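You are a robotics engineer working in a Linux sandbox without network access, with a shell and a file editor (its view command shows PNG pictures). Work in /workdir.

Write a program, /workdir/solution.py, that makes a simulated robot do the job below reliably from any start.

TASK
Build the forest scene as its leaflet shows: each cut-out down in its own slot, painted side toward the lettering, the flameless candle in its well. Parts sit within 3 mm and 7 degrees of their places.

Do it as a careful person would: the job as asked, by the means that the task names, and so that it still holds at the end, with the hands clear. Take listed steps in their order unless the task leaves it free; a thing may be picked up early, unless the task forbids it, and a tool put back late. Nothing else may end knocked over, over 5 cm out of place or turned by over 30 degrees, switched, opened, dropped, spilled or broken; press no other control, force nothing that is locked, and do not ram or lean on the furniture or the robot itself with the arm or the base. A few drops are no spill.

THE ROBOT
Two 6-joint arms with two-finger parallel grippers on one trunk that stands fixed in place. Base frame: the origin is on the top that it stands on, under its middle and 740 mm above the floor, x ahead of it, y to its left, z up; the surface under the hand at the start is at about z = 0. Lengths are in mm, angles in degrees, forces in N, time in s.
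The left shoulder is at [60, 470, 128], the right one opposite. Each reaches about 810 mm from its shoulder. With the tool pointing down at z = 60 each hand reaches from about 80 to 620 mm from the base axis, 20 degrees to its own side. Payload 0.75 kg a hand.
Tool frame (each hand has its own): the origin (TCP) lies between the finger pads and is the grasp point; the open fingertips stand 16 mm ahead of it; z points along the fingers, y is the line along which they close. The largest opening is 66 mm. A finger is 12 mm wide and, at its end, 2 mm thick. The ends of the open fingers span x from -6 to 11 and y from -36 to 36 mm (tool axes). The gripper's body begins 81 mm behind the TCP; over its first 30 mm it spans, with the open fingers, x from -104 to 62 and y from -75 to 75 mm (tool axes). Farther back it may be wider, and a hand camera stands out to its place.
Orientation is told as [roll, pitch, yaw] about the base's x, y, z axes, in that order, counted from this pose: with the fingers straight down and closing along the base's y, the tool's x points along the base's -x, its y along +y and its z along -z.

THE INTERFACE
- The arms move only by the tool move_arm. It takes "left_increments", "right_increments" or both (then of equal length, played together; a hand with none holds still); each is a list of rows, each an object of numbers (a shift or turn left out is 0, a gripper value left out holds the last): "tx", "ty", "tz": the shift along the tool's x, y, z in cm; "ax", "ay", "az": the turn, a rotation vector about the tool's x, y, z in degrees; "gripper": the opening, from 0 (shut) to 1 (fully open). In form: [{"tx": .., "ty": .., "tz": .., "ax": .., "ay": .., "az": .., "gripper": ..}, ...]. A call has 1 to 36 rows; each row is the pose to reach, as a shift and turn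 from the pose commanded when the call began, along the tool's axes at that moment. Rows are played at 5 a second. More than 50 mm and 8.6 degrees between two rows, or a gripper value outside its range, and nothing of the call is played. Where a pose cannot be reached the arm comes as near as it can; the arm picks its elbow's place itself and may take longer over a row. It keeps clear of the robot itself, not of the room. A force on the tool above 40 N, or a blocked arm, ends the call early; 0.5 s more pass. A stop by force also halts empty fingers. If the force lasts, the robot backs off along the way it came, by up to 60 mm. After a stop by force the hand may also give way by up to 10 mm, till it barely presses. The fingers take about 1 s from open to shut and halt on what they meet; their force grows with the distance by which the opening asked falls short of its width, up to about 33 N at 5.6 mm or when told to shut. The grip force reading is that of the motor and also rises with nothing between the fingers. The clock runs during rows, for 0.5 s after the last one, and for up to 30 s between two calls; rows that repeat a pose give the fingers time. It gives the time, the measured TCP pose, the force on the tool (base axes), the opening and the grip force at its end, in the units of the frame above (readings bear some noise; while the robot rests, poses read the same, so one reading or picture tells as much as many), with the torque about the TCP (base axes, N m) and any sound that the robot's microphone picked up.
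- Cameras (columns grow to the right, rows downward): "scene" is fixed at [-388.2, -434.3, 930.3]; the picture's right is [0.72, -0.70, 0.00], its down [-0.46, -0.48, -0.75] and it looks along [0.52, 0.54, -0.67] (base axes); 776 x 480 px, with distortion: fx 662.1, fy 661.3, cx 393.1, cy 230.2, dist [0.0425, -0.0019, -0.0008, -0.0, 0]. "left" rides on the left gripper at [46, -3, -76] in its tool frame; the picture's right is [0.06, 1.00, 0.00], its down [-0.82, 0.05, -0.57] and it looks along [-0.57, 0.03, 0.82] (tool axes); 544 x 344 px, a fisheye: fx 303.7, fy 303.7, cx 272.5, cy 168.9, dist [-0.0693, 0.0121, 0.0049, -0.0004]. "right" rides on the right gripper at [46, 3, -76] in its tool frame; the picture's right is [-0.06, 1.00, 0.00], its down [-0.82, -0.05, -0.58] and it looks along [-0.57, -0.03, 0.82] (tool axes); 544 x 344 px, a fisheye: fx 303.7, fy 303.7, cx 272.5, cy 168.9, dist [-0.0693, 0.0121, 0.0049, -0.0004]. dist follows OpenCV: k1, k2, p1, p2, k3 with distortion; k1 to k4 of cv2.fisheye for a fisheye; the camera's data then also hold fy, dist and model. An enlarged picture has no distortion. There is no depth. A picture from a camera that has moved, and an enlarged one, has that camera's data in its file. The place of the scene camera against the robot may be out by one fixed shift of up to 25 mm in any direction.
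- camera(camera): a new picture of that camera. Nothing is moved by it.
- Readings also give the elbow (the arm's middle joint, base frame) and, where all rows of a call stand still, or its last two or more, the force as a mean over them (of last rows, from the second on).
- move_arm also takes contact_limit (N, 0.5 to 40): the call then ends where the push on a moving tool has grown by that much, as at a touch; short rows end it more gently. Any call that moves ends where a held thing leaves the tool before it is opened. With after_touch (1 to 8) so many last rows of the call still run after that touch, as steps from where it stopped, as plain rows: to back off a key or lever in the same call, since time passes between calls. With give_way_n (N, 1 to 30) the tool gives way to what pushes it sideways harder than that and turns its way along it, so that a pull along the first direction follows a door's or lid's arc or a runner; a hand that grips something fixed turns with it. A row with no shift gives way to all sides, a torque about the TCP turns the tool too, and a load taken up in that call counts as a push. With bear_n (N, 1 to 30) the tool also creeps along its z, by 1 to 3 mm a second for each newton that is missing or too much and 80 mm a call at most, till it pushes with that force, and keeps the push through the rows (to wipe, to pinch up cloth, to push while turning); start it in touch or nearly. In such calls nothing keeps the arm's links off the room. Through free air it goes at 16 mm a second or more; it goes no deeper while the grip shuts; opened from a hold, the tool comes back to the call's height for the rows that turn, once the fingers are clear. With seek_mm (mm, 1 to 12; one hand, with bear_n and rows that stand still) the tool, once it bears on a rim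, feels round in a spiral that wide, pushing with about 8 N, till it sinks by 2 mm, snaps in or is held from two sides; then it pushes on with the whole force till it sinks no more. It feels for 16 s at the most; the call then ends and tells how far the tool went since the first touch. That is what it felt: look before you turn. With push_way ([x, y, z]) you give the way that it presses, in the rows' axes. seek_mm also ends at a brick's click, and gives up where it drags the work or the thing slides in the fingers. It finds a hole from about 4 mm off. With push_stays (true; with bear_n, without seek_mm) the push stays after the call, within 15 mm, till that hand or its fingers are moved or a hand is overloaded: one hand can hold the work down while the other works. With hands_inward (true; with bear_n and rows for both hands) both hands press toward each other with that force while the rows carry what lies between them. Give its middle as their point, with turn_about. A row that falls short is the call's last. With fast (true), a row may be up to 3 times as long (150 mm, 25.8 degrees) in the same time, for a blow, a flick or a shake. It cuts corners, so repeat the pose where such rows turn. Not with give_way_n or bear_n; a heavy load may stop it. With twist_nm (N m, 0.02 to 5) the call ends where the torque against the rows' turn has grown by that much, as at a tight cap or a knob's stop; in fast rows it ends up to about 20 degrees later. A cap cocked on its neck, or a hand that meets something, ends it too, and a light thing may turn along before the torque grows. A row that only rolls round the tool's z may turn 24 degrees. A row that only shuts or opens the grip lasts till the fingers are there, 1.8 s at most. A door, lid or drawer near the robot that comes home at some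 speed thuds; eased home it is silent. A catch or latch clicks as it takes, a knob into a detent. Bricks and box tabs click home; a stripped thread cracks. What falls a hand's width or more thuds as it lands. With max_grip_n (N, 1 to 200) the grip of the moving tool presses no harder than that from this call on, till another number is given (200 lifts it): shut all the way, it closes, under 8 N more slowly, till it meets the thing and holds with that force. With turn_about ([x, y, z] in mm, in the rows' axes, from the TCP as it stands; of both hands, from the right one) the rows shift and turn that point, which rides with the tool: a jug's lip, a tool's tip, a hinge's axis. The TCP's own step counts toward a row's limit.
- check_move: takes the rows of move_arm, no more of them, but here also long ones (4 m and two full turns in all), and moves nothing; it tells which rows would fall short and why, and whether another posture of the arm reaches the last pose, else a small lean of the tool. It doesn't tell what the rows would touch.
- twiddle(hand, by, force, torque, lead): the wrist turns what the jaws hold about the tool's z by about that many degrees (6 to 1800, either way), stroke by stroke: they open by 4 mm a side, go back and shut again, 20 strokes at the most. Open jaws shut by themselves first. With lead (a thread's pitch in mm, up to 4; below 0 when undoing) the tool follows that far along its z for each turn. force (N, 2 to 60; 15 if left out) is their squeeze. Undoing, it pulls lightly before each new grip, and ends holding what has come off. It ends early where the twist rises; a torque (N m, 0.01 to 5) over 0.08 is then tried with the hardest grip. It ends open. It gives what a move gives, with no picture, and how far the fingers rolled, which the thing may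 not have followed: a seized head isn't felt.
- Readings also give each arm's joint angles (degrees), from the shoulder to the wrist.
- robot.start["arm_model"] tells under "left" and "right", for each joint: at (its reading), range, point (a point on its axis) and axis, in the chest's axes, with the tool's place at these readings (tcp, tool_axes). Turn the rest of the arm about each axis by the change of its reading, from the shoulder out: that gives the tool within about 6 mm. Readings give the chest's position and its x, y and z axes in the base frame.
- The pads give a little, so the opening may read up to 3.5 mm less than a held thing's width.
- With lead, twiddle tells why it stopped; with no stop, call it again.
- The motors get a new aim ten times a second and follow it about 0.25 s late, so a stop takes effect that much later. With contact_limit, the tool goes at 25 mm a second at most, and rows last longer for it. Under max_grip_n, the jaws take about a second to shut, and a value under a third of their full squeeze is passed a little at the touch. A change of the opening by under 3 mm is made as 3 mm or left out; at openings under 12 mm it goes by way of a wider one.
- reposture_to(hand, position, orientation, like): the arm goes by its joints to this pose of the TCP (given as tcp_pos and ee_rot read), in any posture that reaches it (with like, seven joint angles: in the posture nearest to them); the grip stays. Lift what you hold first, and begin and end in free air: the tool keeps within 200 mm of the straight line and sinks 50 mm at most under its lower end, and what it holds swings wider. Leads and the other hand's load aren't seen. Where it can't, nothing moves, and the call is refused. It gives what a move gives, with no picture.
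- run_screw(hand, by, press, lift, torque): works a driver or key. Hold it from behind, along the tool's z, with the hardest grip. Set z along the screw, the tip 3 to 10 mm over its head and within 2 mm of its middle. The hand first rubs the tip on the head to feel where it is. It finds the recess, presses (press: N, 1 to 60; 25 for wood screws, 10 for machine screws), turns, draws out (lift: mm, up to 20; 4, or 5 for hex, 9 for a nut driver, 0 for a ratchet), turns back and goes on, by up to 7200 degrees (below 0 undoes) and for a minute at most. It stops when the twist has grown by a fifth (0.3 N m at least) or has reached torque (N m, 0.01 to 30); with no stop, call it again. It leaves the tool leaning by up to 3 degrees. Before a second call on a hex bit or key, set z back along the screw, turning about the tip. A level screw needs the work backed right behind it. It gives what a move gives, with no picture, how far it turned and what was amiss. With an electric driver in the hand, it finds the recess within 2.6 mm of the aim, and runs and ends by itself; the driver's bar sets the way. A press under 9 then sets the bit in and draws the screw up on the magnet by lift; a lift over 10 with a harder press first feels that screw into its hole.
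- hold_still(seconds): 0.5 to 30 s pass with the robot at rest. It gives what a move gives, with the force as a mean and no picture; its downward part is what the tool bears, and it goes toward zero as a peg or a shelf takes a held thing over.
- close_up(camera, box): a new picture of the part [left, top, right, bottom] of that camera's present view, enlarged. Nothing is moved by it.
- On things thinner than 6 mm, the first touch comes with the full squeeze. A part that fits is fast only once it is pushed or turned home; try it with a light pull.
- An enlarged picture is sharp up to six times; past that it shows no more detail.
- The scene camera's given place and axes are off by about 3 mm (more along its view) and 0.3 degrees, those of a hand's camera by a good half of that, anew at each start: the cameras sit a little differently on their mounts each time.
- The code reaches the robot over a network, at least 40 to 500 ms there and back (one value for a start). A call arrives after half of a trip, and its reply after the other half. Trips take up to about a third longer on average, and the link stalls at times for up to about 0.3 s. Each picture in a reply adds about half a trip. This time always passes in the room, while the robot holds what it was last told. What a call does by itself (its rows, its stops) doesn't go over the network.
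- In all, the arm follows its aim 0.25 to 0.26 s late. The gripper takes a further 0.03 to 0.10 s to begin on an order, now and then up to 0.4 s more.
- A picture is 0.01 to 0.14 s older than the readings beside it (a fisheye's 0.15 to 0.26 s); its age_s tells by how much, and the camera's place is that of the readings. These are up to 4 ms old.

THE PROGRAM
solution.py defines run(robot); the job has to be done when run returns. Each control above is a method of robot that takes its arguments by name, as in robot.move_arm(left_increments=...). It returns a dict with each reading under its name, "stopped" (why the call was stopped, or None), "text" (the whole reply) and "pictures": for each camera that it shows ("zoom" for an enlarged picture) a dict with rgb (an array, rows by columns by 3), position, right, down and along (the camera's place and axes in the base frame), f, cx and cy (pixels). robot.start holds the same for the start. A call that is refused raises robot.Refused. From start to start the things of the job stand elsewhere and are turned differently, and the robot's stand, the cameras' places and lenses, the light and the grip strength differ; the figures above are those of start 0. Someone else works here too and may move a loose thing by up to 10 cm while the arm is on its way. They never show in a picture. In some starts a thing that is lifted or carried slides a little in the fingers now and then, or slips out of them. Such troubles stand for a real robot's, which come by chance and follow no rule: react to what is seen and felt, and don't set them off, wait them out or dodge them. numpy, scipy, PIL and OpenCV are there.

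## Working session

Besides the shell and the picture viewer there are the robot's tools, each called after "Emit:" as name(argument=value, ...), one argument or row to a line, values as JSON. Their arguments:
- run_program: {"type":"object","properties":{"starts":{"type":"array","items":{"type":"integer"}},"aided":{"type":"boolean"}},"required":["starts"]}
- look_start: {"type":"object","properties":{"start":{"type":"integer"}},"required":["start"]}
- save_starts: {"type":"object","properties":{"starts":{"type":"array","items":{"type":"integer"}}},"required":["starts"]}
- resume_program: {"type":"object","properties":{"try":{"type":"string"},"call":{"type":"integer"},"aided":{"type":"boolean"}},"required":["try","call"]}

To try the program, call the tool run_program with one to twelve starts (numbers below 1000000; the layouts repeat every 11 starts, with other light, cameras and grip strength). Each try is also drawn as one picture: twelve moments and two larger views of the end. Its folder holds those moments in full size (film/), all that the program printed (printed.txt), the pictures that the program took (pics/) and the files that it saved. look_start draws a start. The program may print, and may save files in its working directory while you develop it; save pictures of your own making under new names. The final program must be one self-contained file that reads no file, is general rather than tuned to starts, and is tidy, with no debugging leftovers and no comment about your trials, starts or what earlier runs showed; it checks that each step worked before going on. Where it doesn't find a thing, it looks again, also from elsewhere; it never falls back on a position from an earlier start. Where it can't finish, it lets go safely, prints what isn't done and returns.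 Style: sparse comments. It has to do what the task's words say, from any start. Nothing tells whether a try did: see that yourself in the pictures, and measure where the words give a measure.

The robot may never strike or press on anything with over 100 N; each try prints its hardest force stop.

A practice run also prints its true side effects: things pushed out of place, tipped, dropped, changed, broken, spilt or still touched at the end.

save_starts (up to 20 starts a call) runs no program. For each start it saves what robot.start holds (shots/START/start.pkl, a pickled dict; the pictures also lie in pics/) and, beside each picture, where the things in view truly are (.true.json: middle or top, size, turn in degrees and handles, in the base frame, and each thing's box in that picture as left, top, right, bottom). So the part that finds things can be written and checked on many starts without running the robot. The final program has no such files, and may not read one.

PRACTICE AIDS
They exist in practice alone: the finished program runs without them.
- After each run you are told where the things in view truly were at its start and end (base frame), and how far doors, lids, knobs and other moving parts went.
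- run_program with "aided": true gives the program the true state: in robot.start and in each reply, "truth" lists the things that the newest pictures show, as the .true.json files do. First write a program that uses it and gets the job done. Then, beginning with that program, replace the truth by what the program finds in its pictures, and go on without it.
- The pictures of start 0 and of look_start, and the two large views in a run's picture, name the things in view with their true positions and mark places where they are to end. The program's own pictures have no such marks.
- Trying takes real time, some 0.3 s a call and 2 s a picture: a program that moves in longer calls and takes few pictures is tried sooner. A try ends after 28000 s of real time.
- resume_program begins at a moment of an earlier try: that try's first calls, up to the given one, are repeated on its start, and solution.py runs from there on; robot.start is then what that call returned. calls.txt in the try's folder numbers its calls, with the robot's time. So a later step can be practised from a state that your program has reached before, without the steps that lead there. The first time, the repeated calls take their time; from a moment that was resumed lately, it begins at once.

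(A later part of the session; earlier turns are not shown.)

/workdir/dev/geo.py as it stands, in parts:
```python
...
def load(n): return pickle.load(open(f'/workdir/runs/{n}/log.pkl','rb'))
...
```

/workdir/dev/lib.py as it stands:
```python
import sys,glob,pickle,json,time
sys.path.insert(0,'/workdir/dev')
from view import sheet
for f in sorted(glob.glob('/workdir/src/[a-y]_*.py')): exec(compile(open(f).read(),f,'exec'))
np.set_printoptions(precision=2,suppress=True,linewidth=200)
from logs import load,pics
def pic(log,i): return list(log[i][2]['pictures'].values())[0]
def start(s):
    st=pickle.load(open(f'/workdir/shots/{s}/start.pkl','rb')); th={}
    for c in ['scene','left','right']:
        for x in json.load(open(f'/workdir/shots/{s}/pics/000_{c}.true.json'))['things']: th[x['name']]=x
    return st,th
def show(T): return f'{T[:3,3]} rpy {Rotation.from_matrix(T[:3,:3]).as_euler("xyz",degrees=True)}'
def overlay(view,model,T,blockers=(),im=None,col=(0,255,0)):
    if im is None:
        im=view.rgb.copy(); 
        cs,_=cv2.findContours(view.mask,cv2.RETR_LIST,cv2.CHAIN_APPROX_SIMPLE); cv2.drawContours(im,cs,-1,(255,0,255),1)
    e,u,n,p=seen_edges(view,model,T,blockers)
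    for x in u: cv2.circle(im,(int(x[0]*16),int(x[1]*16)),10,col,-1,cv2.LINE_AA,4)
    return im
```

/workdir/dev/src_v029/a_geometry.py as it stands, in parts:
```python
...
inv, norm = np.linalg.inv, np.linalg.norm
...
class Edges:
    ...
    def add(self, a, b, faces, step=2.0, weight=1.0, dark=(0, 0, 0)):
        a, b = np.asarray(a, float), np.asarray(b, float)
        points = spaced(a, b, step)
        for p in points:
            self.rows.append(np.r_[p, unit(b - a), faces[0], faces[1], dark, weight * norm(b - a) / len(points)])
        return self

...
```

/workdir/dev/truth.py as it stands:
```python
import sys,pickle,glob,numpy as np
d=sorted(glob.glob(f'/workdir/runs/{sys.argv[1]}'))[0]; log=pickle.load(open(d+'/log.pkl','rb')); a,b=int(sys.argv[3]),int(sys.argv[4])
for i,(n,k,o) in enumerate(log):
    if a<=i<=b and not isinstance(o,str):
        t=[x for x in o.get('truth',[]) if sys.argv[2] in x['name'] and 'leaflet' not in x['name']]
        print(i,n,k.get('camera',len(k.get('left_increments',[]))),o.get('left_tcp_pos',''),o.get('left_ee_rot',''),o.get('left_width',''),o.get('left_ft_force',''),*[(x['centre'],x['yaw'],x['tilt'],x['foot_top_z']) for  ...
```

Emit:
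run_program(
  starts=[31,32,33,34,35,36,37,38,39,40,41],
  aided=true,
)

```text
start 31: the program ran to its end; ended at 604 s after 301 calls; force stops 0; side effects: none; picture: runs/032_start31/film.png
truly, at the start (base frame, mm): slotted scene base middle [145.0, 150.0, 15.0], turned 81.0 degrees; mountain cut-out middle [375.0, 350.0, 77.0], turned -90.0 degrees; forest cut-out middle [375.0, -50.0, 58.0], turned -90.0 degrees; fir cut-out middle [290.0, -20.0, 59.0], turned -90.0 degrees; cabin cut-out middle [290.0, 365.0, 45.0], turned -90.0 degrees; moose cut-out middle [205.0, -72.0, 41.0], turned -90.0 degrees; bear cut-out middle [205.0, 322.0, 30.0], turned -90.0 degrees; flameless candle middle [150.0, 326.0, 23.0], turned 110.0 degrees; brass thumb nut middle [250.0, -490.0, 124.0], turned -69.0 degrees; clamping flange middle [250.0, -490.0, 109.0], turned -90.0 degrees; tan bristle ring middle [250.0, -490.0, 94.0], turned -90.0 degrees; buff middle [250.0, -490.0, 76.0], turned -90.0 degrees; black bristle ring middle [250.0, -490.0, 58.0], turned -90.0 degrees; black bristle ring middle [250.0, -490.0, 40.0], turned -90.0 degrees; brushroll leaflet middle [544.0, -350.0, 133.0], turned -90.0 degrees; brushroll stand middle [250.0, -490.0, 65.0], turned -90.0 degrees
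truly, at the end (base frame, mm): slotted scene base middle [145.0, 150.0, 15.0], turned 81.0 degrees; mountain cut-out middle [91.0, 159.0, 89.0], turned 81.0 degrees; forest cut-out middle [122.0, 121.0, 70.0], turned 81.0 degrees; fir cut-out middle [152.0, 86.0, 71.0], turned 81.0 degrees; cabin cut-out middle [171.0, 198.0, 57.0], turned 81.0 degrees; moose cut-out middle [193.0, 109.0, 53.0], turned 81.0 degrees; bear cut-out middle [205.0, 184.0, 42.0], turned 81.0 degrees; flameless candle middle [136.0, 210.0, 41.0], turned -125.0 degrees; forest scene leaflet middle [525.0, 97.0, 133.0], turned -83.0 degrees; buff middle [250.0, -490.0, 76.0], turned -90.0 degrees; black bristle ring middle [250.0, -490.0, 58.0], turned -90.0 degrees; frayed buff middle [255.0, -330.0, 9.0], turned -70.0 degrees; black bristle ring middle [250.0, -490.0, 40.0], turned -90.0 degrees; brushroll stand middle [250.0, -490.0, 65.0], turned -90.0 degrees; brushroll leaflet middle [544.0, -350.0, 133.0], turned -90.0 degrees
The forest scene is built.

start 32: the program ran to its end; ended at 571 s after 289 calls; force stops 0; side effects: none; picture: runs/032_start32/film.png
truly, at the start (base frame, mm): slotted scene base middle [160.0, 173.0, 15.0], turned 117.0 degrees; mountain cut-out middle [375.0, 400.0, 77.0], turned -90.0 degrees; forest cut-out middle [375.0, 0.0, 58.0], turned -90.0 degrees; fir cut-out middle [290.0, 30.0, 59.0], turned -90.0 degrees; cabin cut-out middle [290.0, 415.0, 45.0], turned -90.0 degrees; moose cut-out middle [205.0, -23.0, 41.0], turned -90.0 degrees; bear cut-out middle [205.0, 372.0, 30.0], turned -90.0 degrees; flameless candle middle [198.0, -148.0, 23.0], turned -75.0 degrees; forest scene leaflet middle [556.0, 180.0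, 133.0], turned -91.0 degrees; frayed buff middle [255.0, -280.0, 9.0], turned -70.0 degrees; brushroll leaflet middle [544.0, -300.0, 133.0], turned -90.0 degrees; carousel leaflet middle [513.0, 780.0, 133.0], turned 90.0 degrees; brass thumb nut middle [250.0, -439.0, 124.0], turned -137.0 degrees
truly, at the end (base frame, mm): slotted scene base middle [160.0, 173.0, 15.0], turned 117.0 degrees; mountain cut-out middle [113.0, 148.0, 89.0], turned 117.0 degrees; forest cut-out middle [159.0, 136.0, 70.0], turned 117.0 degrees; fir cut-out middle [205.0, 126.0, 71.0], turned 117.0 degrees; cabin cut-out middle [153.0, 227.0, 57.0], turned 117.0 degrees; moose cut-out middle [223.0, 168.0, 53.0], turned 117.0 degrees; bear cut-out middle [189.0, 236.0, 42.0], turned 117.0 degrees; flameless candle middle [118.0, 216.0, 41.0], turned 180.0 degrees; brass thumb nut middle [250.0, -439.0, 124.0], turned -137.0 degrees; clamping flange middle [250.0, -439.0, 109.0], turned -91.0 degrees; tan bristle ring middle [250.0, -439.0, 94.0], turned -92.0 degrees; buff middle [250.0, -439.0, 76.0], turned -91.0 degrees; forest scene leaflet middle [556.0, 180.0, 133.0], turned -91.0 degrees; frayed buff middle [255.0, -280.0, 9.0], turned -70.0 degrees; brushroll stand middle [250.0, -439.0, 65.0], turned -91.0 degrees; brushroll leaflet middle [544.0, -300.0, 133.0], turned -90.0 degrees
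The forest scene is built.

start 33: the program ran to its end; ended at 699 s after 313 calls; force stops 0; side effects: none; picture: runs/032_start33/film.png
truly, at the start (base frame, mm): slotted scene base middle [186.0, 163.0, 15.0], turned -34.0 degrees; mountain cut-out middle [375.0, 350.0, 77.0], turned -90.0 degrees; forest cut-out middle [375.0, -50.0, 58.0], turned -90.0 degrees; fir cut-out middle [290.0, -20.0, 59.0], turned -90.0 degrees; cabin cut-out middle [290.0, 365.0, 45.0], turned -90.0 degrees; moose cut-out middle [205.0, -72.0, 41.0], turned -90.0 degrees; bear cut-out middle [205.0, 322.0, 30.0], turned -90.0 degrees; flameless candle middle [399.0, 178.0, 23.0], turned -154.0 degrees; brass thumb nut middle [250.0, -490.0, 124.0], turned -75.0 degrees; clamping flange middle [250.0, -490.0, 109.0], turned -90.0 degrees; tan bristle ring middle [250.0, -490.0, 94.0], turned -90.0 degrees; buff middle [250.0, -490.0, 76.0], turned -90.0 degrees; black bristle ring middle [250.0, -490.0, 58.0], turned -90.0 degrees; black bristle ring middle [250.0, -490.0, 40.0], turned -90.0 degrees; brushroll leaflet middle [544.0, -350.0, 133.0], turned -90.0 degrees; brushroll stand middle [250.0, -490.0, 65.0], turned -90.0 degrees
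truly, at the end (base frame, mm): slotted scene base middle [186.0, 163.0, 15.0], turned -34.0 degrees; mountain cut-out middle [216.0, 208.0, 89.0], turned -34.0 degrees; forest cut-out middle [169.0, 196.0, 70.0], turned -34.0 degrees; fir cut-out middle [124.0, 183.0, 71.0], turned -34.0 degrees; cabin cut-out middle [219.0, 120.0, 57.0], turned -34.0 degrees; moose cut-out middle [129.0, 136.0, 53.0], turned -34.0 degrees; bear cut-out middle [192.0, 94.0, 42.0], turned -34.0 degrees; flameless candle middle [244.0, 145.0, 41.0], turned -113.0 degrees; tan bristle ring middle [250.0, -490.0, 94.0], turned -90.0 degrees; buff middle [250.0, -490.0, 76.0], turned -90.0 degrees; black bristle ring middle [250.0, -490.0, 58.0], turned -90.0 degrees; frayed buff middle [255.0, -330.0, 9.0], turned -70.0 degrees; black bristle ring middle [250.0, -490.0, 40.0], turned -90.0 degrees; brushroll stand middle [250.0, -490.0, 65.0], turned -90.0 degrees; brushroll leaflet middle [544.0, -350.0, 133.0], turned -90.0 degrees; forest scene leaflet middle [548.0, 133.0, 133.0], turned -92.0 degrees
Trouble: the candle is not where it was
The forest scene is built.

start 34: the program ran to its end; ended at 547 s after 292 calls; force stops 0; side effects: none; picture: runs/032_start34/film.png
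truly, at the start (base frame, mm): slotted scene base middle [115.0, 198.0, 15.0], turned 147.0 degrees; mountain cut-out middle [375.0, 400.0, 77.0], turned -90.0 degrees; forest cut-out middle [375.0, 0.0, 58.0], turned -90.0 degrees; fir cut-out middle [290.0, 30.0, 59.0], turned -90.0 degrees; cabin cut-out middle [290.0, 415.0, 45.0], turned -90.0 degrees; moose cut-out middle [205.0, -22.0, 41.0], turned -90.0 degrees; bear cut-out middle [205.0, 372.0, 30.0], turned -90.0 degrees; flameless candle middle [287.0, 220.0, 23.0], turned 167.0 degrees; brass thumb nut middle [250.0, -439.0, 124.0], turned -155.0 degrees; clamping flange middle [251.0, -439.0, 109.0], turned -92.0 degrees; tan bristle ring middle [251.0, -439.0, 94.0], turned -92.0 degrees; buff middle [251.0, -439.0, 76.0], turned -91.0 degrees; black bristle ring middle [250.0, -439.0, 58.0], turned -91.0 degrees; black bristle ring middle [250.0, -439.0, 40.0], turned -91.0 degrees; brushroll stand middle [250.0, -439.0, 65.0], turned -91.0 degrees; brushroll leaflet middle [544.0, -300.0, 133.0], turned -90.0 degrees
truly, at the end (base frame, mm): slotted scene base middle [114.0, 198.0, 15.0], turned 147.0 degrees; mountain cut-out middle [85.0, 153.0, 89.0], turned 147.0 degrees; forest cut-out middle [131.0, 166.0, 70.0], turned 147.0 degrees; fir cut-out middle [176.0, 180.0, 71.0], turned 147.0 degrees; cabin cut-out middle [81.0, 241.0, 57.0], turned 147.0 degrees; moose cut-out middle [171.0, 226.0, 53.0], turned 147.0 degrees; bear cut-out middle [108.0, 267.0, 42.0], turned 147.0 degrees; flameless candle middle [56.0, 214.0, 41.0], turned -150.0 degrees; brass thumb nut middle [250.0, -439.0, 124.0], turned -155.0 degrees; clamping flange middle [251.0, -439.0, 109.0], turned -92.0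 degrees; tan bristle ring middle [251.0, -439.0, 94.0], turned -92.0 degrees; buff middle [251.0, -439.0, 76.0], turned -91.0 degrees; black bristle ring middle [250.0, -439.0, 58.0], turned -91.0 degrees; black bristle ring middle [250.0, -439.0, 40.0], turned -91.0 degrees; frayed buff middle [255.0, -280.0, 9.0], turned -70.0 degrees; brushroll stand middle [250.0, -439.0, 65.0], turned -91.0 degrees
The forest scene is built.

start 35: the program ran to its end; ended at 536 s after 290 calls; force stops 0; side effects: none; picture: runs/032_start35/film.png
truly, at the start (base frame, mm): slotted scene base middle [169.0, 214.0, 15.0], turned -179.0 degrees; mountain cut-out middle [375.0, 400.0, 77.0], turned -90.0 degrees; forest cut-out middle [375.0, 0.0, 58.0], turned -90.0 degrees; fir cut-out middle [290.0, 30.0, 59.0], turned -90.0 degrees; cabin cut-out middle [290.0, 415.0, 45.0], turned -90.0 degrees; moose cut-out middle [205.0, -22.0, 41.0], turned -90.0 degrees; bear cut-out middle [205.0, 372.0, 30.0], turned -90.0 degrees; flameless candle middle [356.0, 262.0, 23.0], turned 31.0 degrees; frayed buff middle [255.0, -280.0, 9.0], turned -70.0 degrees; forest scene leaflet middle [544.0, 295.0, 133.0], turned -93.0 degrees; brushroll leaflet middle [544.0, -300.0, 133.0], turned -90.0 degrees; carousel leaflet middle [513.0, 780.0, 133.0], turned 90.0 degrees
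truly, at the end (base frame, mm): slotted scene base middle [169.0, 214.0, 15.0], turned -179.0 degrees; mountain cut-out middle [170.0, 160.0, 89.0], turned -179.0 degrees; forest cut-out middle [201.0, 196.0, 70.0], turned -179.0 degrees; fir cut-out middle [231.0, 233.0, 71.0], turned -179.0 degrees; cabin cut-out middle [116.0, 231.0, 57.0], turned -179.0 degrees; moose cut-out middle [201.0, 268.0, 53.0], turned -179.0 degrees; bear cut-out middle [125.0, 267.0, 42.0], turned -179.0 degrees; flameless candle middle [111.0, 194.0, 41.0], turned 48.0 degrees; brass thumb nut middle [250.0, -436.0, 124.0], turned -130.0 degrees; clamping flange middle [250.0, -436.0, 109.0], turned -93.0 degrees; tan bristle ring middle [250.0, -436.0, 94.0], turned -93.0 degrees; buff middle [250.0, -436.0, 76.0], turned -93.0 degrees; black bristle ring middle [250.0, -436.0, 58.0], turned -93.0 degrees; black bristle ring middle [250.0, -436.0, 40.0], turned -93.0 degrees; frayed buff middle [255.0, -280.0, 9.0], turned -70.0 degrees; brushroll stand middle [250.0, -436.0, 65.0], turned -93.0 degrees
The forest scene is built.

start 36: the program ran to its end; ended at 533 s after 294 calls; force stops 0; side effects: none; picture: runs/032_start36/film.png
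truly, at the start (base frame, mm): slotted scene base middle [130.0, 184.0, 15.0], turned 105.0 degrees; mountain cut-out middle [375.0, 400.0, 77.0], turned -90.0 degrees; forest cut-out middle [375.0, 0.0, 58.0], turned -90.0 degrees; fir cut-out middle [290.0, 30.0, 59.0], turned -90.0 degrees; cabin cut-out middle [290.0, 415.0, 45.0], turned -90.0 degrees; moose cut-out middle [205.0, -22.0, 41.0], turned -90.0 degrees; bear cut-out middle [205.0, 372.0, 30.0], turned -90.0 degrees; flameless candle middle [329.0, 216.0, 23.0], turned 168.0 degrees; brass thumb nut middle [250.0, -440.0, 124.0], turned -62.0 degrees; clamping flange middle [250.0, -440.0, 109.0], turned -90.0 degrees; tan bristle ring middle [250.0, -440.0, 94.0], turned -90.0 degrees; buff middle [250.0, -440.0, 76.0], turned -90.0 degrees; black bristle ring middle [250.0, -440.0, 58.0], turned -90.0 degrees; black bristle ring middle [250.0, -440.0, 40.0], turned -90.0 degrees; brushroll stand middle [250.0, -440.0, 65.0], turned -90.0 degrees; brushroll leaflet middle [544.0, -300.0, 133.0], turned -90.0 degrees
truly, at the end (base frame, mm): slotted scene base middle [129.0, 184.0, 15.0], turned 105.0 degrees; mountain cut-out middle [77.0, 170.0, 89.0], turned 105.0 degrees; forest cut-out middle [121.0, 148.0, 70.0], turned 105.0 degrees; fir cut-out middle [163.0, 129.0, 71.0], turned 105.0 degrees; cabin cut-out middle [133.0, 239.0, 57.0], turned 105.0 degrees; moose cut-out middle [190.0, 167.0, 53.0], turned 105.0 degrees; bear cut-out middle [171.0, 240.0, 42.0], turned 105.0 degrees; flameless candle middle [97.0, 236.0, 41.0], turned 109.0 degrees; brass thumb nut middle [250.0, -440.0, 124.0], turned -62.0 degrees; clamping flange middle [250.0, -440.0, 109.0], turned -90.0 degrees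; tan bristle ring middle [250.0, -440.0, 94.0], turned -90.0 degrees; buff middle [250.0, -440.0, 76.0], turned -90.0 degrees; forest scene leaflet middle [509.0, 283.0, 133.0], turned -87.0 degrees; black bristle ring middle [250.0, -440.0, 58.0], turned -90.0 degrees; black bristle ring middle [250.0, -440.0, 40.0], turned -90.0 degrees; frayed buff middle [255.0, -280.0, 9.0], turned -70.0 degrees
The forest scene is built.

start 37: the program ran to its end; ended at 551 s after 293 calls; force stops 0; side effects: none; picture: runs/032_start37/film.png
truly, at the start (base frame, mm): slotted scene base middle [177.0, 212.0, 15.0], turned -38.0 degrees; mountain cut-out middle [375.0, 400.0, 77.0], turned -90.0 degrees; forest cut-out middle [375.0, 0.0, 58.0], turned -90.0 degrees; fir cut-out middle [290.0, 30.0, 59.0], turned -90.0 degrees; cabin cut-out middle [290.0, 415.0, 45.0], turned -90.0 degrees; moose cut-out middle [205.0, -22.0, 41.0], turned -90.0 degrees; bear cut-out middle [205.0, 372.0, 30.0], turned -90.0 degrees; flameless candle middle [347.0, 166.0, 23.0], turned -108.0 degrees; brass thumb nut middle [251.0, -439.0, 124.0], turned -154.0 degrees; clamping flange middle [251.0, -439.0, 109.0], turned -91.0 degrees; tan bristle ring middle [251.0, -439.0, 94.0], turned -91.0 degrees; buff middle [251.0, -439.0, 76.0], turned -91.0 degrees; black bristle ring middle [251.0, -439.0, 58.0], turned -91.0 degrees; black bristle ring middle [251.0, -439.0, 40.0], turned -91.0 degrees; brushroll stand middle [251.0, -439.0, 65.0], turned -91.0 degrees; brushroll leaflet middle [544.0, -300.0, 133.0], turned -90.0 degrees
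truly, at the end (base frame, mm): slotted scene base middle [177.0, 212.0, 15.0], turned -38.0 degrees; mountain cut-out middle [210.0, 255.0, 89.0], turned -38.0 degrees; forest cut-out middle [163.0, 246.0, 70.0], turned -37.0 degrees; fir cut-out middle [116.0, 236.0, 71.0], turned -37.0 degrees; cabin cut-out middle [207.0, 166.0, 57.0], turned -38.0 degrees; moose cut-out middle [118.0, 189.0, 53.0], turned -37.0 degrees; bear cut-out middle [178.0, 143.0, 42.0], turned -37.0 degrees; flameless candle middle [234.0, 192.0, 41.0], turned 49.0 degrees; brass thumb nut middle [251.0, -439.0, 124.0], turned -154.0 degrees; clamping flange middle [251.0, -439.0, 109.0], turned -91.0 degrees; tan bristle ring middle [251.0, -439.0, 94.0], turned -91.0 degrees; buff middle [251.0, -439.0, 76.0], turned -91.0 degrees; black bristle ring middle [251.0, -439.0, 58.0], turned -91.0 degrees; black bristle ring middle [251.0, -439.0, 40.0], turned -91.0 degrees; frayed buff middle [255.0, -280.0, 9.0], turned -70.0 degrees; brushroll stand middle [251.0, -439.0, 65.0], turned -91.0 degrees
The forest scene is built.

start 38: the program ran to its end; ended at 599 s after 296 calls; force stops 0; side effects: none; picture: runs/032_start38/film.png
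truly, at the start (base frame, mm): slotted scene base middle [98.0, 176.0, 15.0], turned -50.0 degrees; mountain cut-out middle [375.0, 400.0, 77.0], turned -90.0 degrees; forest cut-out middle [375.0, 0.0, 58.0], turned -90.0 degrees; fir cut-out middle [290.0, 30.0, 59.0], turned -90.0 degrees; cabin cut-out middle [290.0, 415.0, 45.0], turned -90.0 degrees; moose cut-out middle [205.0, -22.0, 41.0], turned -90.0 degrees; bear cut-out middle [205.0, 372.0, 30.0], turned -90.0 degrees; flameless candle middle [336.0, 173.0, 23.0], turned -159.0 degrees; brass thumb nut middle [250.0, -440.0, 124.0], turned -63.0 degrees; clamping flange middle [250.0, -441.0, 109.0], turned -90.0 degrees; tan bristle ring middle [250.0, -440.0, 94.0], turned -90.0 degrees; buff middle [250.0, -440.0, 76.0], turned -90.0 degrees; black bristle ring middle [250.0, -440.0, 58.0], turned -90.0 degrees; black bristle ring middle [250.0, -440.0, 40.0], turned -90.0 degrees; brushroll stand middle [250.0, -440.0, 65.0], turned -90.0 degrees; brushroll leaflet middle [544.0, -300.0, 133.0], turned -90.0 degrees
truly, at the end (base frame, mm): slotted scene base middle [101.0, 171.0, 15.0], turned -50.0 degrees; mountain cut-out middle [142.0, 206.0, 89.0], turned -50.0 degrees; forest cut-out middle [93.0, 207.0, 70.0], turned -50.0 degrees; fir cut-out middle [47.0, 207.0, 71.0], turned -50.0 degrees; cabin cut-out middle [121.0, 120.0, 57.0], turned -50.0 degrees; moose cut-out middle [38.0, 161.0, 53.0], turned -50.0 degrees; bear cut-out middle [87.0, 103.0, 42.0], turned -49.0 degrees; flameless candle middle [151.0, 138.0, 41.0], turned -12.0 degrees; brass thumb nut middle [250.0, -440.0, 124.0], turned -63.0 degrees; clamping flange middle [250.0, -441.0, 109.0], turned -90.0 degrees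; tan bristle ring middle [250.0, -440.0, 94.0], turned -90.0 degrees; buff middle [250.0, -440.0, 76.0], turned -90.0 degrees; black bristle ring middle [250.0, -440.0, 58.0], turned -90.0 degrees; black bristle ring middle [250.0, -440.0, 40.0], turned -90.0 degrees; frayed buff middle [255.0, -280.0, 9.0], turned -70.0 degrees; brushroll stand middle [250.0, -440.0, 65.0], turned -90.0 degrees
The forest scene is built.

start 39: the program ran to its end; ended at 615 s after 293 calls; force stops 0; side effects: none; picture: runs/032_start39/film.png
truly, at the start (base frame, mm): slotted scene base middle [136.0, 209.0, 15.0], turned -50.0 degrees; mountain cut-out middle [375.0, 400.0, 77.0], turned -90.0 degrees; forest cut-out middle [375.0, 0.0, 58.0], turned -90.0 degrees; fir cut-out middle [290.0, 30.0, 59.0], turned -90.0 degrees; cabin cut-out middle [290.0, 415.0, 45.0], turned -90.0 degrees; moose cut-out middle [205.0, -22.0, 41.0], turned -90.0 degrees; bear cut-out middle [205.0, 372.0, 30.0], turned -90.0 degrees; flameless candle middle [139.0, -16.0, 23.0], turned 10.0 degrees; brass thumb nut middle [250.0, -440.0, 124.0], turned -65.0 degrees; clamping flange middle [250.0, -441.0, 109.0], turned -90.0 degrees; tan bristle ring middle [250.0, -441.0, 94.0], turned -90.0 degrees; buff middle [250.0, -441.0, 76.0], turned -89.0 degrees; black bristle ring middle [250.0, -441.0, 58.0], turned -90.0 degrees; black bristle ring middle [250.0, -441.0, 40.0], turned -90.0 degrees; brushroll stand middle [250.0, -440.0, 65.0], turned -90.0 degrees; brushroll leaflet middle [544.0, -300.0, 133.0], turned -90.0 degrees
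truly, at the end (base frame, mm): slotted scene base middle [136.0, 209.0, 15.0], turned -50.0 degrees; mountain cut-out middle [177.0, 243.0, 89.0], turned -50.0 degrees; forest cut-out middle [129.0, 245.0, 70.0], turned -50.0 degrees; fir cut-out middle [83.0, 245.0, 71.0], turned -50.0 degrees; cabin cut-out middle [155.0, 158.0, 57.0], turned -50.0 degrees; moose cut-out middle [73.0, 200.0, 53.0], turned -50.0 degrees; bear cut-out middle [122.0, 141.0, 42.0], turned -50.0 degrees; flameless candle middle [187.0, 175.0, 41.0], turned 125.0 degrees; brass thumb nut middle [250.0, -440.0, 124.0], turned -65.0 degrees; clamping flange middle [250.0, -441.0, 109.0], turned -90.0 degrees; tan bristle ring middle [250.0, -441.0, 94.0], turned -90.0 degrees; buff middle [250.0, -441.0, 76.0], turned -89.0 degrees; black bristle ring middle [250.0, -441.0, 58.0], turned -90.0 degrees; black bristle ring middle [250.0, -441.0, 40.0], turned -90.0 degrees; frayed buff middle [255.0, -280.0, 9.0], turned -70.0 degrees; brushroll stand middle [250.0, -440.0, 65.0], turned -90.0 degrees
The forest scene is built.

start 40: the program ran to its end; ended at 720 s after 316 calls; force stops 0; side effects: none; picture: runs/032_start40/film.png
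truly, at the start (base frame, mm): slotted scene base middle [204.0, 203.0, 15.0], turned -53.0 degrees; mountain cut-out middle [375.0, 400.0, 77.0], turned -90.0 degrees; forest cut-out middle [375.0, 0.0, 58.0], turned -90.0 degrees; fir cut-out middle [290.0, 30.0, 59.0], turned -90.0 degrees; cabin cut-out middle [290.0, 415.0, 45.0], turned -90.0 degrees; moose cut-out middle [205.0, -23.0, 41.0], turned -90.0 degrees; bear cut-out middle [205.0, 372.0, 30.0], turned -90.0 degrees; flameless candle middle [369.0, 129.0, 23.0], turned 76.0 degrees; forest scene leaflet middle [520.0, 253.0, 133.0], turned -93.0 degrees; frayed buff middle [255.0, -280.0, 9.0], turned -70.0 degrees; brushroll leaflet middle [544.0, -300.0, 133.0], turned -90.0 degrees; carousel post middle [690.0, 533.0, 80.0], turned 90.0 degrees
truly, at the end (base frame, mm): slotted scene base middle [204.0, 203.0, 15.0], turned -53.0 degrees; mountain cut-out middle [247.0, 235.0, 89.0], turned -53.0 degrees; forest cut-out middle [199.0, 239.0, 70.0], turned -53.0 degrees; fir cut-out middle [152.0, 242.0, 71.0], turned -53.0 degrees; cabin cut-out middle [221.0, 151.0, 57.0], turned -53.0 degrees; moose cut-out middle [141.0, 197.0, 53.0], turned -53.0 degrees; bear cut-out middle [187.0, 136.0, 42.0], turned -53.0 degrees; flameless candle middle [253.0, 167.0, 41.0], turned 38.0 degrees; brass thumb nut middle [250.0, -437.0, 124.0], turned -136.0 degrees; clamping flange middle [250.0, -438.0, 109.0], turned -92.0 degrees; tan bristle ring middle [250.0, -438.0, 94.0], turned -92.0 degrees; buff middle [250.0, -438.0, 76.0], turned -92.0 degrees; black bristle ring middle [250.0, -438.0, 58.0], turned -92.0 degrees; black bristle ring middle [250.0, -438.0, 40.0], turned -92.0 degrees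; frayed buff middle [255.0, -280.0, 9.0], turned -70.0 degrees; brushroll stand middle [250.0, -437.0, 65.0], turned -92.0 degrees
The forest scene is built.

start 41: the program ran to its end; ended at 478 s after 289 calls; force stops 0; side effects: none; picture: runs/032_start41/film.png
truly, at the start (base frame, mm): slotted scene base middle [199.0, 203.0, 15.0], turned 150.0 degrees; mountain cut-out middle [375.0, 400.0, 77.0], turned -90.0 degrees; forest cut-out middle [375.0, 0.0, 58.0], turned -90.0 degrees; fir cut-out middle [290.0, 30.0, 59.0], turned -90.0 degrees; cabin cut-out middle [290.0, 415.0, 45.0], turned -90.0 degrees; moose cut-out middle [205.0, -22.0, 41.0], turned -90.0 degrees; bear cut-out middle [205.0, 372.0, 30.0], turned -90.0 degrees; flameless candle middle [147.0, 31.0, 23.0], turned 138.0 degrees; brass thumb nut middle [250.0, -440.0, 124.0], turned -66.0 degrees; clamping flange middle [250.0, -441.0, 109.0], turned -90.0 degrees; tan bristle ring middle [250.0, -440.0, 94.0], turned -90.0 degrees; buff middle [250.0, -440.0, 76.0], turned -90.0 degrees; black bristle ring middle [250.0, -441.0, 58.0], turned -90.0 degrees; black bristle ring middle [250.0, -440.0, 40.0], turned -90.0 degrees; brushroll stand middle [250.0, -440.0, 65.0], turned -90.0 degrees; brushroll leaflet middle [544.0, -300.0, 133.0], turned -90.0 degrees
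truly, at the end (base frame, mm): slotted scene base middle [199.0, 203.0, 15.0], turned 150.0 degrees; mountain cut-out middle [172.0, 156.0, 89.0], turned 150.0 degrees; forest cut-out middle [218.0, 172.0, 70.0], turned 150.0 degrees; fir cut-out middle [262.0, 188.0, 71.0], turned 150.0 degrees; cabin cut-out middle [164.0, 245.0, 57.0], turned 150.0 degrees; moose cut-out middle [254.0, 233.0, 53.0], turned 150.0 degrees; bear cut-out middle [189.0, 271.0, 42.0], turned 150.0 degrees; flameless candle middle [140.0, 216.0, 41.0], turned 63.0 degrees; brass thumb nut middle [250.0, -440.0, 124.0], turned -66.0 degrees; clamping flange middle [250.0, -441.0, 109.0], turned -90.0 degrees; tan bristle ring middle [250.0, -440.0, 94.0], turned -90.0 degrees; buff middle [250.0, -440.0, 76.0], turned -90.0 degrees; black bristle ring middle [250.0, -441.0, 58.0], turned -90.0 degrees; forest scene leaflet middle [551.0, 312.0, 133.0], turned -92.0 degrees; black bristle ring middle [250.0, -440.0, 40.0], turned -90.0 degrees; frayed buff middle [255.0, -280.0, 9.0], turned -70.0 degrees
The forest scene is built.
```

```bash
cd /workdir && cp -r src dev/src_v032 && python3 dev/score.py 032; python3 - <<'E'
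import re,glob,numpy as np,collections
M=collections.defaultdict(list)
for d in sorted(glob.glob('/workdir/runs/032_*')+glob.glob('/workdir/runs/029_*')):
    for l in open(d+'/debug.txt'):
        if l.startswith('   fit'):
            m=re.match(r'   fit\[\d+\] base +share (\S+)',l)
            continue
        w=l.split()
        if 'review seen' in l:
            v=[float(x) for x in re.findall(r'-?\d+\.\d+',l)]; M['review '+w[3]].append((v[0],d[-2:])); M['y '+w[3]].append((-abs(v[2]),d[-2:])); M['z '+w[3]].append((-abs(v[3]),d[-2:])); M['tilt '+w[3]].append((-abs(v[5]),d[-2:]))
        elif '] board' in l: M['board '+w[2]].append((float(w[3]),d[-2:]))
        elif 'gauge seen' in l: M['gauge part'].append((float(w[3]),d[-2:])); M['gauge tool'].append((float(w[4]),d[-2:]))
        elif '] spot candle' in l and w[3]!='None': M['spot candle'].append((float(w[3]),d[-2:]))
        elif '] spot candle' in l: M['spot candle none'].append((0,d[-2:]))
        elif '] measure' in l: M['measure'].append((float(w[3]),d[-2:]))
for k in sorted(M): print(k.ljust(16),len(M[k]),*[f'{abs(a):.2f}({b})' for a,b in sorted(M[k])[:6]])
E
```

```text
032_start31 mou 0.9/0 can 0.3/0 for 0.3/0 fir 1.1/0 cab 0.6/0 moo 0.5/0 bea 0.1/0 |
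032_start32 mou 1.2/0 can 0.6/0 for 0.6/0 fir 0.8/0 cab 0.8/0 moo 0.6/0 bea 0.4/0 |
032_start33 mou 0.3/0 can 0.5/0 for 0.6/0 fir 0.6/0 cab 1.0/0 moo 0.4/0 bea 0.6/0 | 219:cabin tilt 2 y 2.2 220:cabin tilt 0 y 0.8
032_start34 mou 0.5/0 can 0.7/0 for 0.5/0 fir 0.7/0 cab 0.9/0 moo 0.5/0 bea 0.7/0 | 45:mountain tilt 2 y -2.7 46:mountain tilt 0 y 0.1
032_start35 mou 0.1/0 can 1.0/0 for 0.6/0 fir 0.3/0 cab 0.7/0 moo 0.7/0 bea 0.2/0 |
032_start36 mou 0.2/0 can 0.7/0 for 1.2/0 fir 0.6/0 cab 0.1/0 moo 0.6/0 bea 1.1/0 |
032_start37 mou 0.5/0 can 1.5/0 for 0.2/0 fir 1.1/0 cab 0.2/0 moo 0.5/0 bea 0.4/0 | 47:mountain tilt 2 y -2.6 48:mountain tilt 4 y 4.4 58:mountain tilt 0 y -0.6
032_start38 mou 0.5/0 can 1.1/0 for 1.2/0 fir 0.4/0 cab 0.5/0 moo 0.8/0 bea 0.4/0 | 49:mountain tilt 2 y 2.1 50:mountain tilt 0 y -0.7 121:base[100.0, 171.0]
032_start39 mou 0.8/0 can 1.1/0 for 0.2/0 fir 0.6/0 cab 0.8/0 moo 1.1/0 bea 0.4/0 |
032_start40 mou 0.5/0 can 0.6/0 for 0.4/0 fir 0.4/0 cab 0.4/0 moo 0.6/0 bea 0.3/0 |
032_start41 mou 0.2/0 can 0.5/0 for 0.7/0 fir 0.5/0 cab 1.1/0 moo 0.5/0 bea 0.4/0 |
board base       362 0.72(21) 0.73(21) 0.74(26) 0.75(40) 0.76(18) 0.77(38)
board rack       44 0.81(24) 0.82(19) 0.82(26) 0.83(24) 0.83(32) 0.83(35)
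gauge part       136 0.86(33) 0.86(34) 0.86(40) 0.86(41) 0.86(41) 0.87(17)
gauge tool       136 0.96(34) 0.96(36) 0.97(17) 0.97(32) 0.97(33) 0.97(41)
measure          46 0.13(22) 0.13(33) 0.99(18) 0.99(40) 1.00(16) 1.00(16)
review bear      22 0.67(19) 0.67(41) 0.70(23) 0.70(31) 0.70(32) 0.70(36)
review cabin     66 0.69(26) 0.70(19) 0.70(26) 0.71(18) 0.71(26) 0.71(41)
review candle    136 0.52(18) 0.52(18) 0.52(19) 0.52(20) 0.52(21) 0.52(21)
review fir       88 0.71(26) 0.72(22) 0.72(26) 0.73(19) 0.74(19) 0.74(19)
review forest    112 0.88(19) 0.88(19) 0.88(24) 0.88(24) 0.88(26) 0.88(26)
review moose     44 0.74(25) 0.75(22) 0.75(24) 0.75(25) 0.75(38) 0.76(18)
review mountain  160 0.54(18) 0.77(18) 0.78(18) 0.78(18) 0.78(40) 0.78(40)
spot candle      24 0.59(25) 0.59(40) 0.60(21) 0.60(32) 0.61(18) 0.63(26)
spot candle none 21 0.00(18) 0.00(18) 0.00(18) 0.00(18) 0.00(18) 0.00(18)
tilt bear        22 0.79(35) 0.64(24) 0.48(19) 0.38(20) 0.38(26) 0.37(39)
tilt cabin       66 0.34(26) 0.32(26) 0.29(24) 0.24(39) 0.23(17) 0.22(21)
tilt candle      136 2.82(21) 0.95(25) 0.95(32) 0.94(41) 0.91(34) 0.90(19)
tilt fir         88 0.40(36) 0.38(35) 0.38(36) 0.36(36) 0.35(24) 0.34(24)
tilt forest      112 0.55(22) 0.52(22) 0.50(22) 0.47(17) 0.45(17) 0.44(17)
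tilt moose       44 0.44(37) 0.43(37) 0.41(17) 0.34(16) 0.31(38) 0.28(17)
tilt mountain    160 5.78(21) 2.94(21) 2.80(21) 2.74(18) 0.32(19) 0.30(23)
y bear           22 0.21(31) 0.20(22) 0.18(17) 0.18(21) 0.18(33) 0.17(26)
y cabin          66 0.70(26) 0.33(20) 0.31(17) 0.29(32) 0.29(32) 0.28(38)
y candle         136 1.02(37) 0.94(38) 0.90(38) 0.89(37) 0.88(31) 0.84(18)
y fir            88 0.93(36) 0.92(24) 0.88(24) 0.79(19) 0.79(24) 0.75(35)
y forest         112 0.74(22) 0.73(22) 0.68(19) 0.67(19) 0.66(23) 0.65(25)
y moose          44 0.47(40) 0.28(34) 0.25(24) 0.24(25) 0.21(16) 0.21(31)
y mountain       160 4.65(21) 4.43(24) 4.36(37) 4.23(17) 3.68(18) 1.65(24)
z bear           22 1.13(24) 1.02(19) 0.86(32) 0.69(41) 0.50(23) 0.41(18)
z cabin          66 1.12(26) 0.94(26) 0.84(24) 0.70(26) 0.67(17) 0.63(19)
z candle         136 1.85(21) 1.69(34) 1.65(25) 1.61(24) 1.61(34) 1.58(25)
z fir            88 1.49(24) 1.31(24) 1.28(24) 1.28(31) 1.19(20) 1.17(35)
z forest         112 0.69(23) 0.63(19) 0.56(24) 0.55(19) 0.54(22) 0.52(24)
z moose          44 0.41(24) 0.32(19) 0.27(22) 0.27(24) 0.24(25) 0.23(19)
z mountain       160 9.96(18) 5.76(21) 3.57(21) 3.37(21) 1.21(24) 0.53(23)
```

```bash
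cd /workdir && grep -v '^   fit' runs/032_start38/debug.txt | sed 's/  */ /g; s/array//g' | awk -F'[][]' '($2>=84 && $2<=130)' | grep -v -E 'board |review' | cut -c1-150;  python3 dev/truth.py 032_start38 forest 110 127 | grep move | cut -c1-150; python3 dev/truth.py 032_start38 'scene base' 116 127 | grep move | sed 's/.*(//'
```

```text
[88] ==== forest grasp [-22.87 0.00 80.53] [ 0.00 -36.00 0.00] cpu 0.8 F [1, -1, -6] 
[96] pinched 5.5 [ 0.78 -0.22 -0.31 -0.05 0.12 0.07] F [-11, 10, 0] 
[101] gauge seen 0.96 1.0 0.15 [ 1.05 -0.00 0.61 -0.00 -0.15 -0.00] F [9, -11, 5] T 150 104 foot 151 tilt 36 base [98.0, 176.0] -50.0
[108] hold 0.97 [ 0.00 0.23 0.00 -0.02 0.00 -0.00] F [2, 0, 9] 
[108] at 18 [ -0.14 1.74 18.49 0.58 0.59 0.78] F [2, 0, 9] T -3 1 foot 18 tilt 6 base [98.0, 176.0] -50.0
[115] hold 0.98 [ 0.00 0.17 0.00 -0.04 0.00 -0.02] F [5, 8, -5] 
[115] seen [ -0.09 -0.20 1.37 -0.13 0.06 0.09] F [5, 8, -5] T -3 -0 foot 1 tilt 6 base [98.0, 176.0] -50.0
[116] push [ 0.40 0.18 0.34 -0.13 -0.15 -0.18] F [0, 0, 8] 
[117] push [ 0.04 -0.48 0.89 -0.53 -0.26 0.27] F [-1, -15, 0] 
[118] push [ -0.81 -0.05 -0.51 0.02 0.04 0.37] F [1, 12, -2] 
[120] hold 0.94 [ 0.00 0.02 0.00 -0.09 -0.00 -0.09] F [1, 12, -2] 
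[121] push [ -0.48 -2.23 3.22 -0.78 -0.18 -0.36] F [-7, 13, 21] 
[121] home seen [ -0.48 -2.23 3.22 -0.78 -0.18 -0.36] F [-7, 13, 21] T -4 -1 foot -13 tilt 7 base [100.0, 171.0] -50.0
[129] ==== fir grasp [ 3.50 0.00 76.00] [ 0.00 0.00 0.00] cpu 0.9 F [-1, -1, 7] 
110 move_arm 2 [81.3, 244.7, 110.6] [-0.3, -40.5, -46.3] 5.5 [-2.6, 0.8, 6.9] ([88.0, 214.0, 90.0], -50.0, 6, [32.0, 147.0])
111 move_arm 2 [81.3, 244.7, 110.6] [-0.3, -40.5, -46.3] 5.5 [-2.2, 0.8, 7.8] ([88.0, 214.0, 90.0], -50.0, 6, [32.0, 147.0])
112 move_arm 2 [81.6, 245.5, 109.6] [-0.1, -40.4, -46.5] 5.5 [-4.3, -0.3, 7.0] ([89.0, 215.0, 89.0], -50.0, 6, [31.0, 146.0])
113 move_arm 2 [81.7, 245.1, 109.8] [0.0, -40.5, -46.5] 5.5 [5.0, 7.6, -5.0] ([89.0, 214.0, 89.0], -50.0, 6, [31.0, 147.0])
116 move_arm 7 [82.4, 245.1, 104.0] [0.0, -40.8, -46.7] 5.5 [0.4, -0.3, 8.1] ([89.0, 214.0, 83.0], -50.0, 7, [25.0, 141.0])
117 move_arm 6 [78.0, 250.5, 104.5] [-0.4, -40.9, -46.0] 5.5 [-1.0, -14.6, 0.0] ([85.0, 219.0, 85.0], -50.0, 10, [24.0, 145.0])
118 move_arm 9 [81.5, 243.3, 100.5] [0.1, -34.0, -46.4] 5.5 [1.1, 11.6, -2.4] ([89.0, 214.0, 78.0], -49.0, 3, [23.0, 133.0])
121 move_arm 7 [82.8, 239.9, 96.3] [-0.6, -34.3, -46.4] 5.5 [-7.4, 12.6, 21.1] ([90.0, 210.0, 75.0], -50.0, 7, [17.0, 133.0])
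122 move_arm 4 [85.0, 239.9, 92.8] [0.3, -34.5, -46.3] 12.5 [0.1, 0.9, 5.2] ([93.0, 207.0, 70.0], -50.0, 0, [18.0, 122.0])
123 move_arm 10 [82.7, 240.5, 148.4] [-0.5, -33.7, -46.5] 12.5 [-1.4, -1.0, -11.0] ([93.0, 207.0, 70.0], -50.0, 0, [18.0, 122.0])
124 move_arm 30 [31.8, 123.7, 201.3] [2.7, 0.8, 42.0] 66.0 [-0.9, -1.4, 6.7] ([93.0, 207.0, 70.0], -50.0, 0, [18.0, 122.0])
[98.0, 176.0, 15.0], -50.0, 0, [0.0, 30.0])
[98.0, 176.0, 15.0], -50.0, 0, [0.0, 30.0])
[98.0, 176.0, 15.0], -50.0, 0, [0.0, 30.0])
[100.0, 171.0, 15.0], -50.0, 0, [0.0, 30.0])
[100.0, 171.0, 15.0], -50.0, 0, [0.0, 30.0])
[100.0, 171.0, 15.0], -50.0, 0, [0.0, 30.0])
[100.0, 171.0, 15.0], -50.0, 0, [0.0, 30.0])
```

```bash
cd /workdir && python3 - <<'E'
import pickle,glob,numpy as np
for d in sorted(glob.glob('runs/03[012]_*')+glob.glob('runs/02[679]_*')):
    log=pickle.load(open(d+'/log.pkl','rb')); last={}; ev=[]; touched=set()
    for i,(n,k,o) in enumerate(log):
        if isinstance(o,str): continue
        for x in o.get('truth',[]):
            if x['name'] in('flameless candle','slotted scene base'):
                c=np.array(x['centre']); 
                if c[2]>26: touched.add(x['name'])
                if x['name'] in last and x['name'] not in touched and np.linalg.norm(c-last[x['name']])>8: ev.append((i,x['name'][-6:],(c-last[x['name']]).tolist()))
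                last[x['name']]=c
    if ev: print(d[5:],ev)
E
grep -v '^   fit' runs/032_start33/debug.txt | sed 's/  */ /g; s/array//g' | grep -E 'candle' | head -9 | cut -c1-140; grep -v '^   fit' runs/032_start40/debug.txt | grep -c 'spot candle None'; python3 -m pyflakes --version
```

```text
026_start0 [(50, 'candle', [0.0, -89.0, 0.0])]
026_start5 [(49, 'candle', [-1.0, 74.0, 0.0])]
029_start22 [(57, 'candle', [-16.0, 64.0, 0.0])]
030_start10 [(158, 'e base', [-7.0, -4.0, 0.0]), (185, 'e base', [-16.0, -9.0, 0.0]), (198, 'e base', [-17.0, -5.0, 0.0])]
031_start28 [(200, 'e base', [-15.0, -8.0, 0.0])]
032_start33 [(54, 'candle', [7.0, -62.0, 0.0])]
[52] spot candle 0.67 F [12, -12, 5] 
[52] ==== candle grasp [ 6.45 0.00 29.58] [ 0.00 24.00 0.00] cpu 3.8 F [12, -12, 5] 
[55] measure candle 0.13 [ -1.89 1.20 -0.22 -0.01 -0.01 -0.00] F [1, -1, 5] 
[55] TROUBLE the candle is not where it was F [1, -1, 5] 
[61] spot candle 0.68 F [-9, 9, -5] 
[61] ==== candle grasp [ 6.45 0.00 29.58] [ 0.00 24.00 0.00] cpu 3.5 F [-9, 9, -5] 
[64] measure candle 1.0 [ -2.53 0.12 1.89 -0.00 -0.02 0.00] F [1, -2, 6] 
[66] measure candle 1.0 [ -0.02 0.48 -0.32 -0.00 -0.00 -0.00] F [1, -3, 6] 
[95] review seen candle 0.65 [ 0.38 -0.69 0.73 -0.04 0.07 0.00] F [3, -10, 0] T -0 0 foot -12 tilt 0 base [186.0, 163.0] -34.0
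6
python3.13: No module named pyflakes
```

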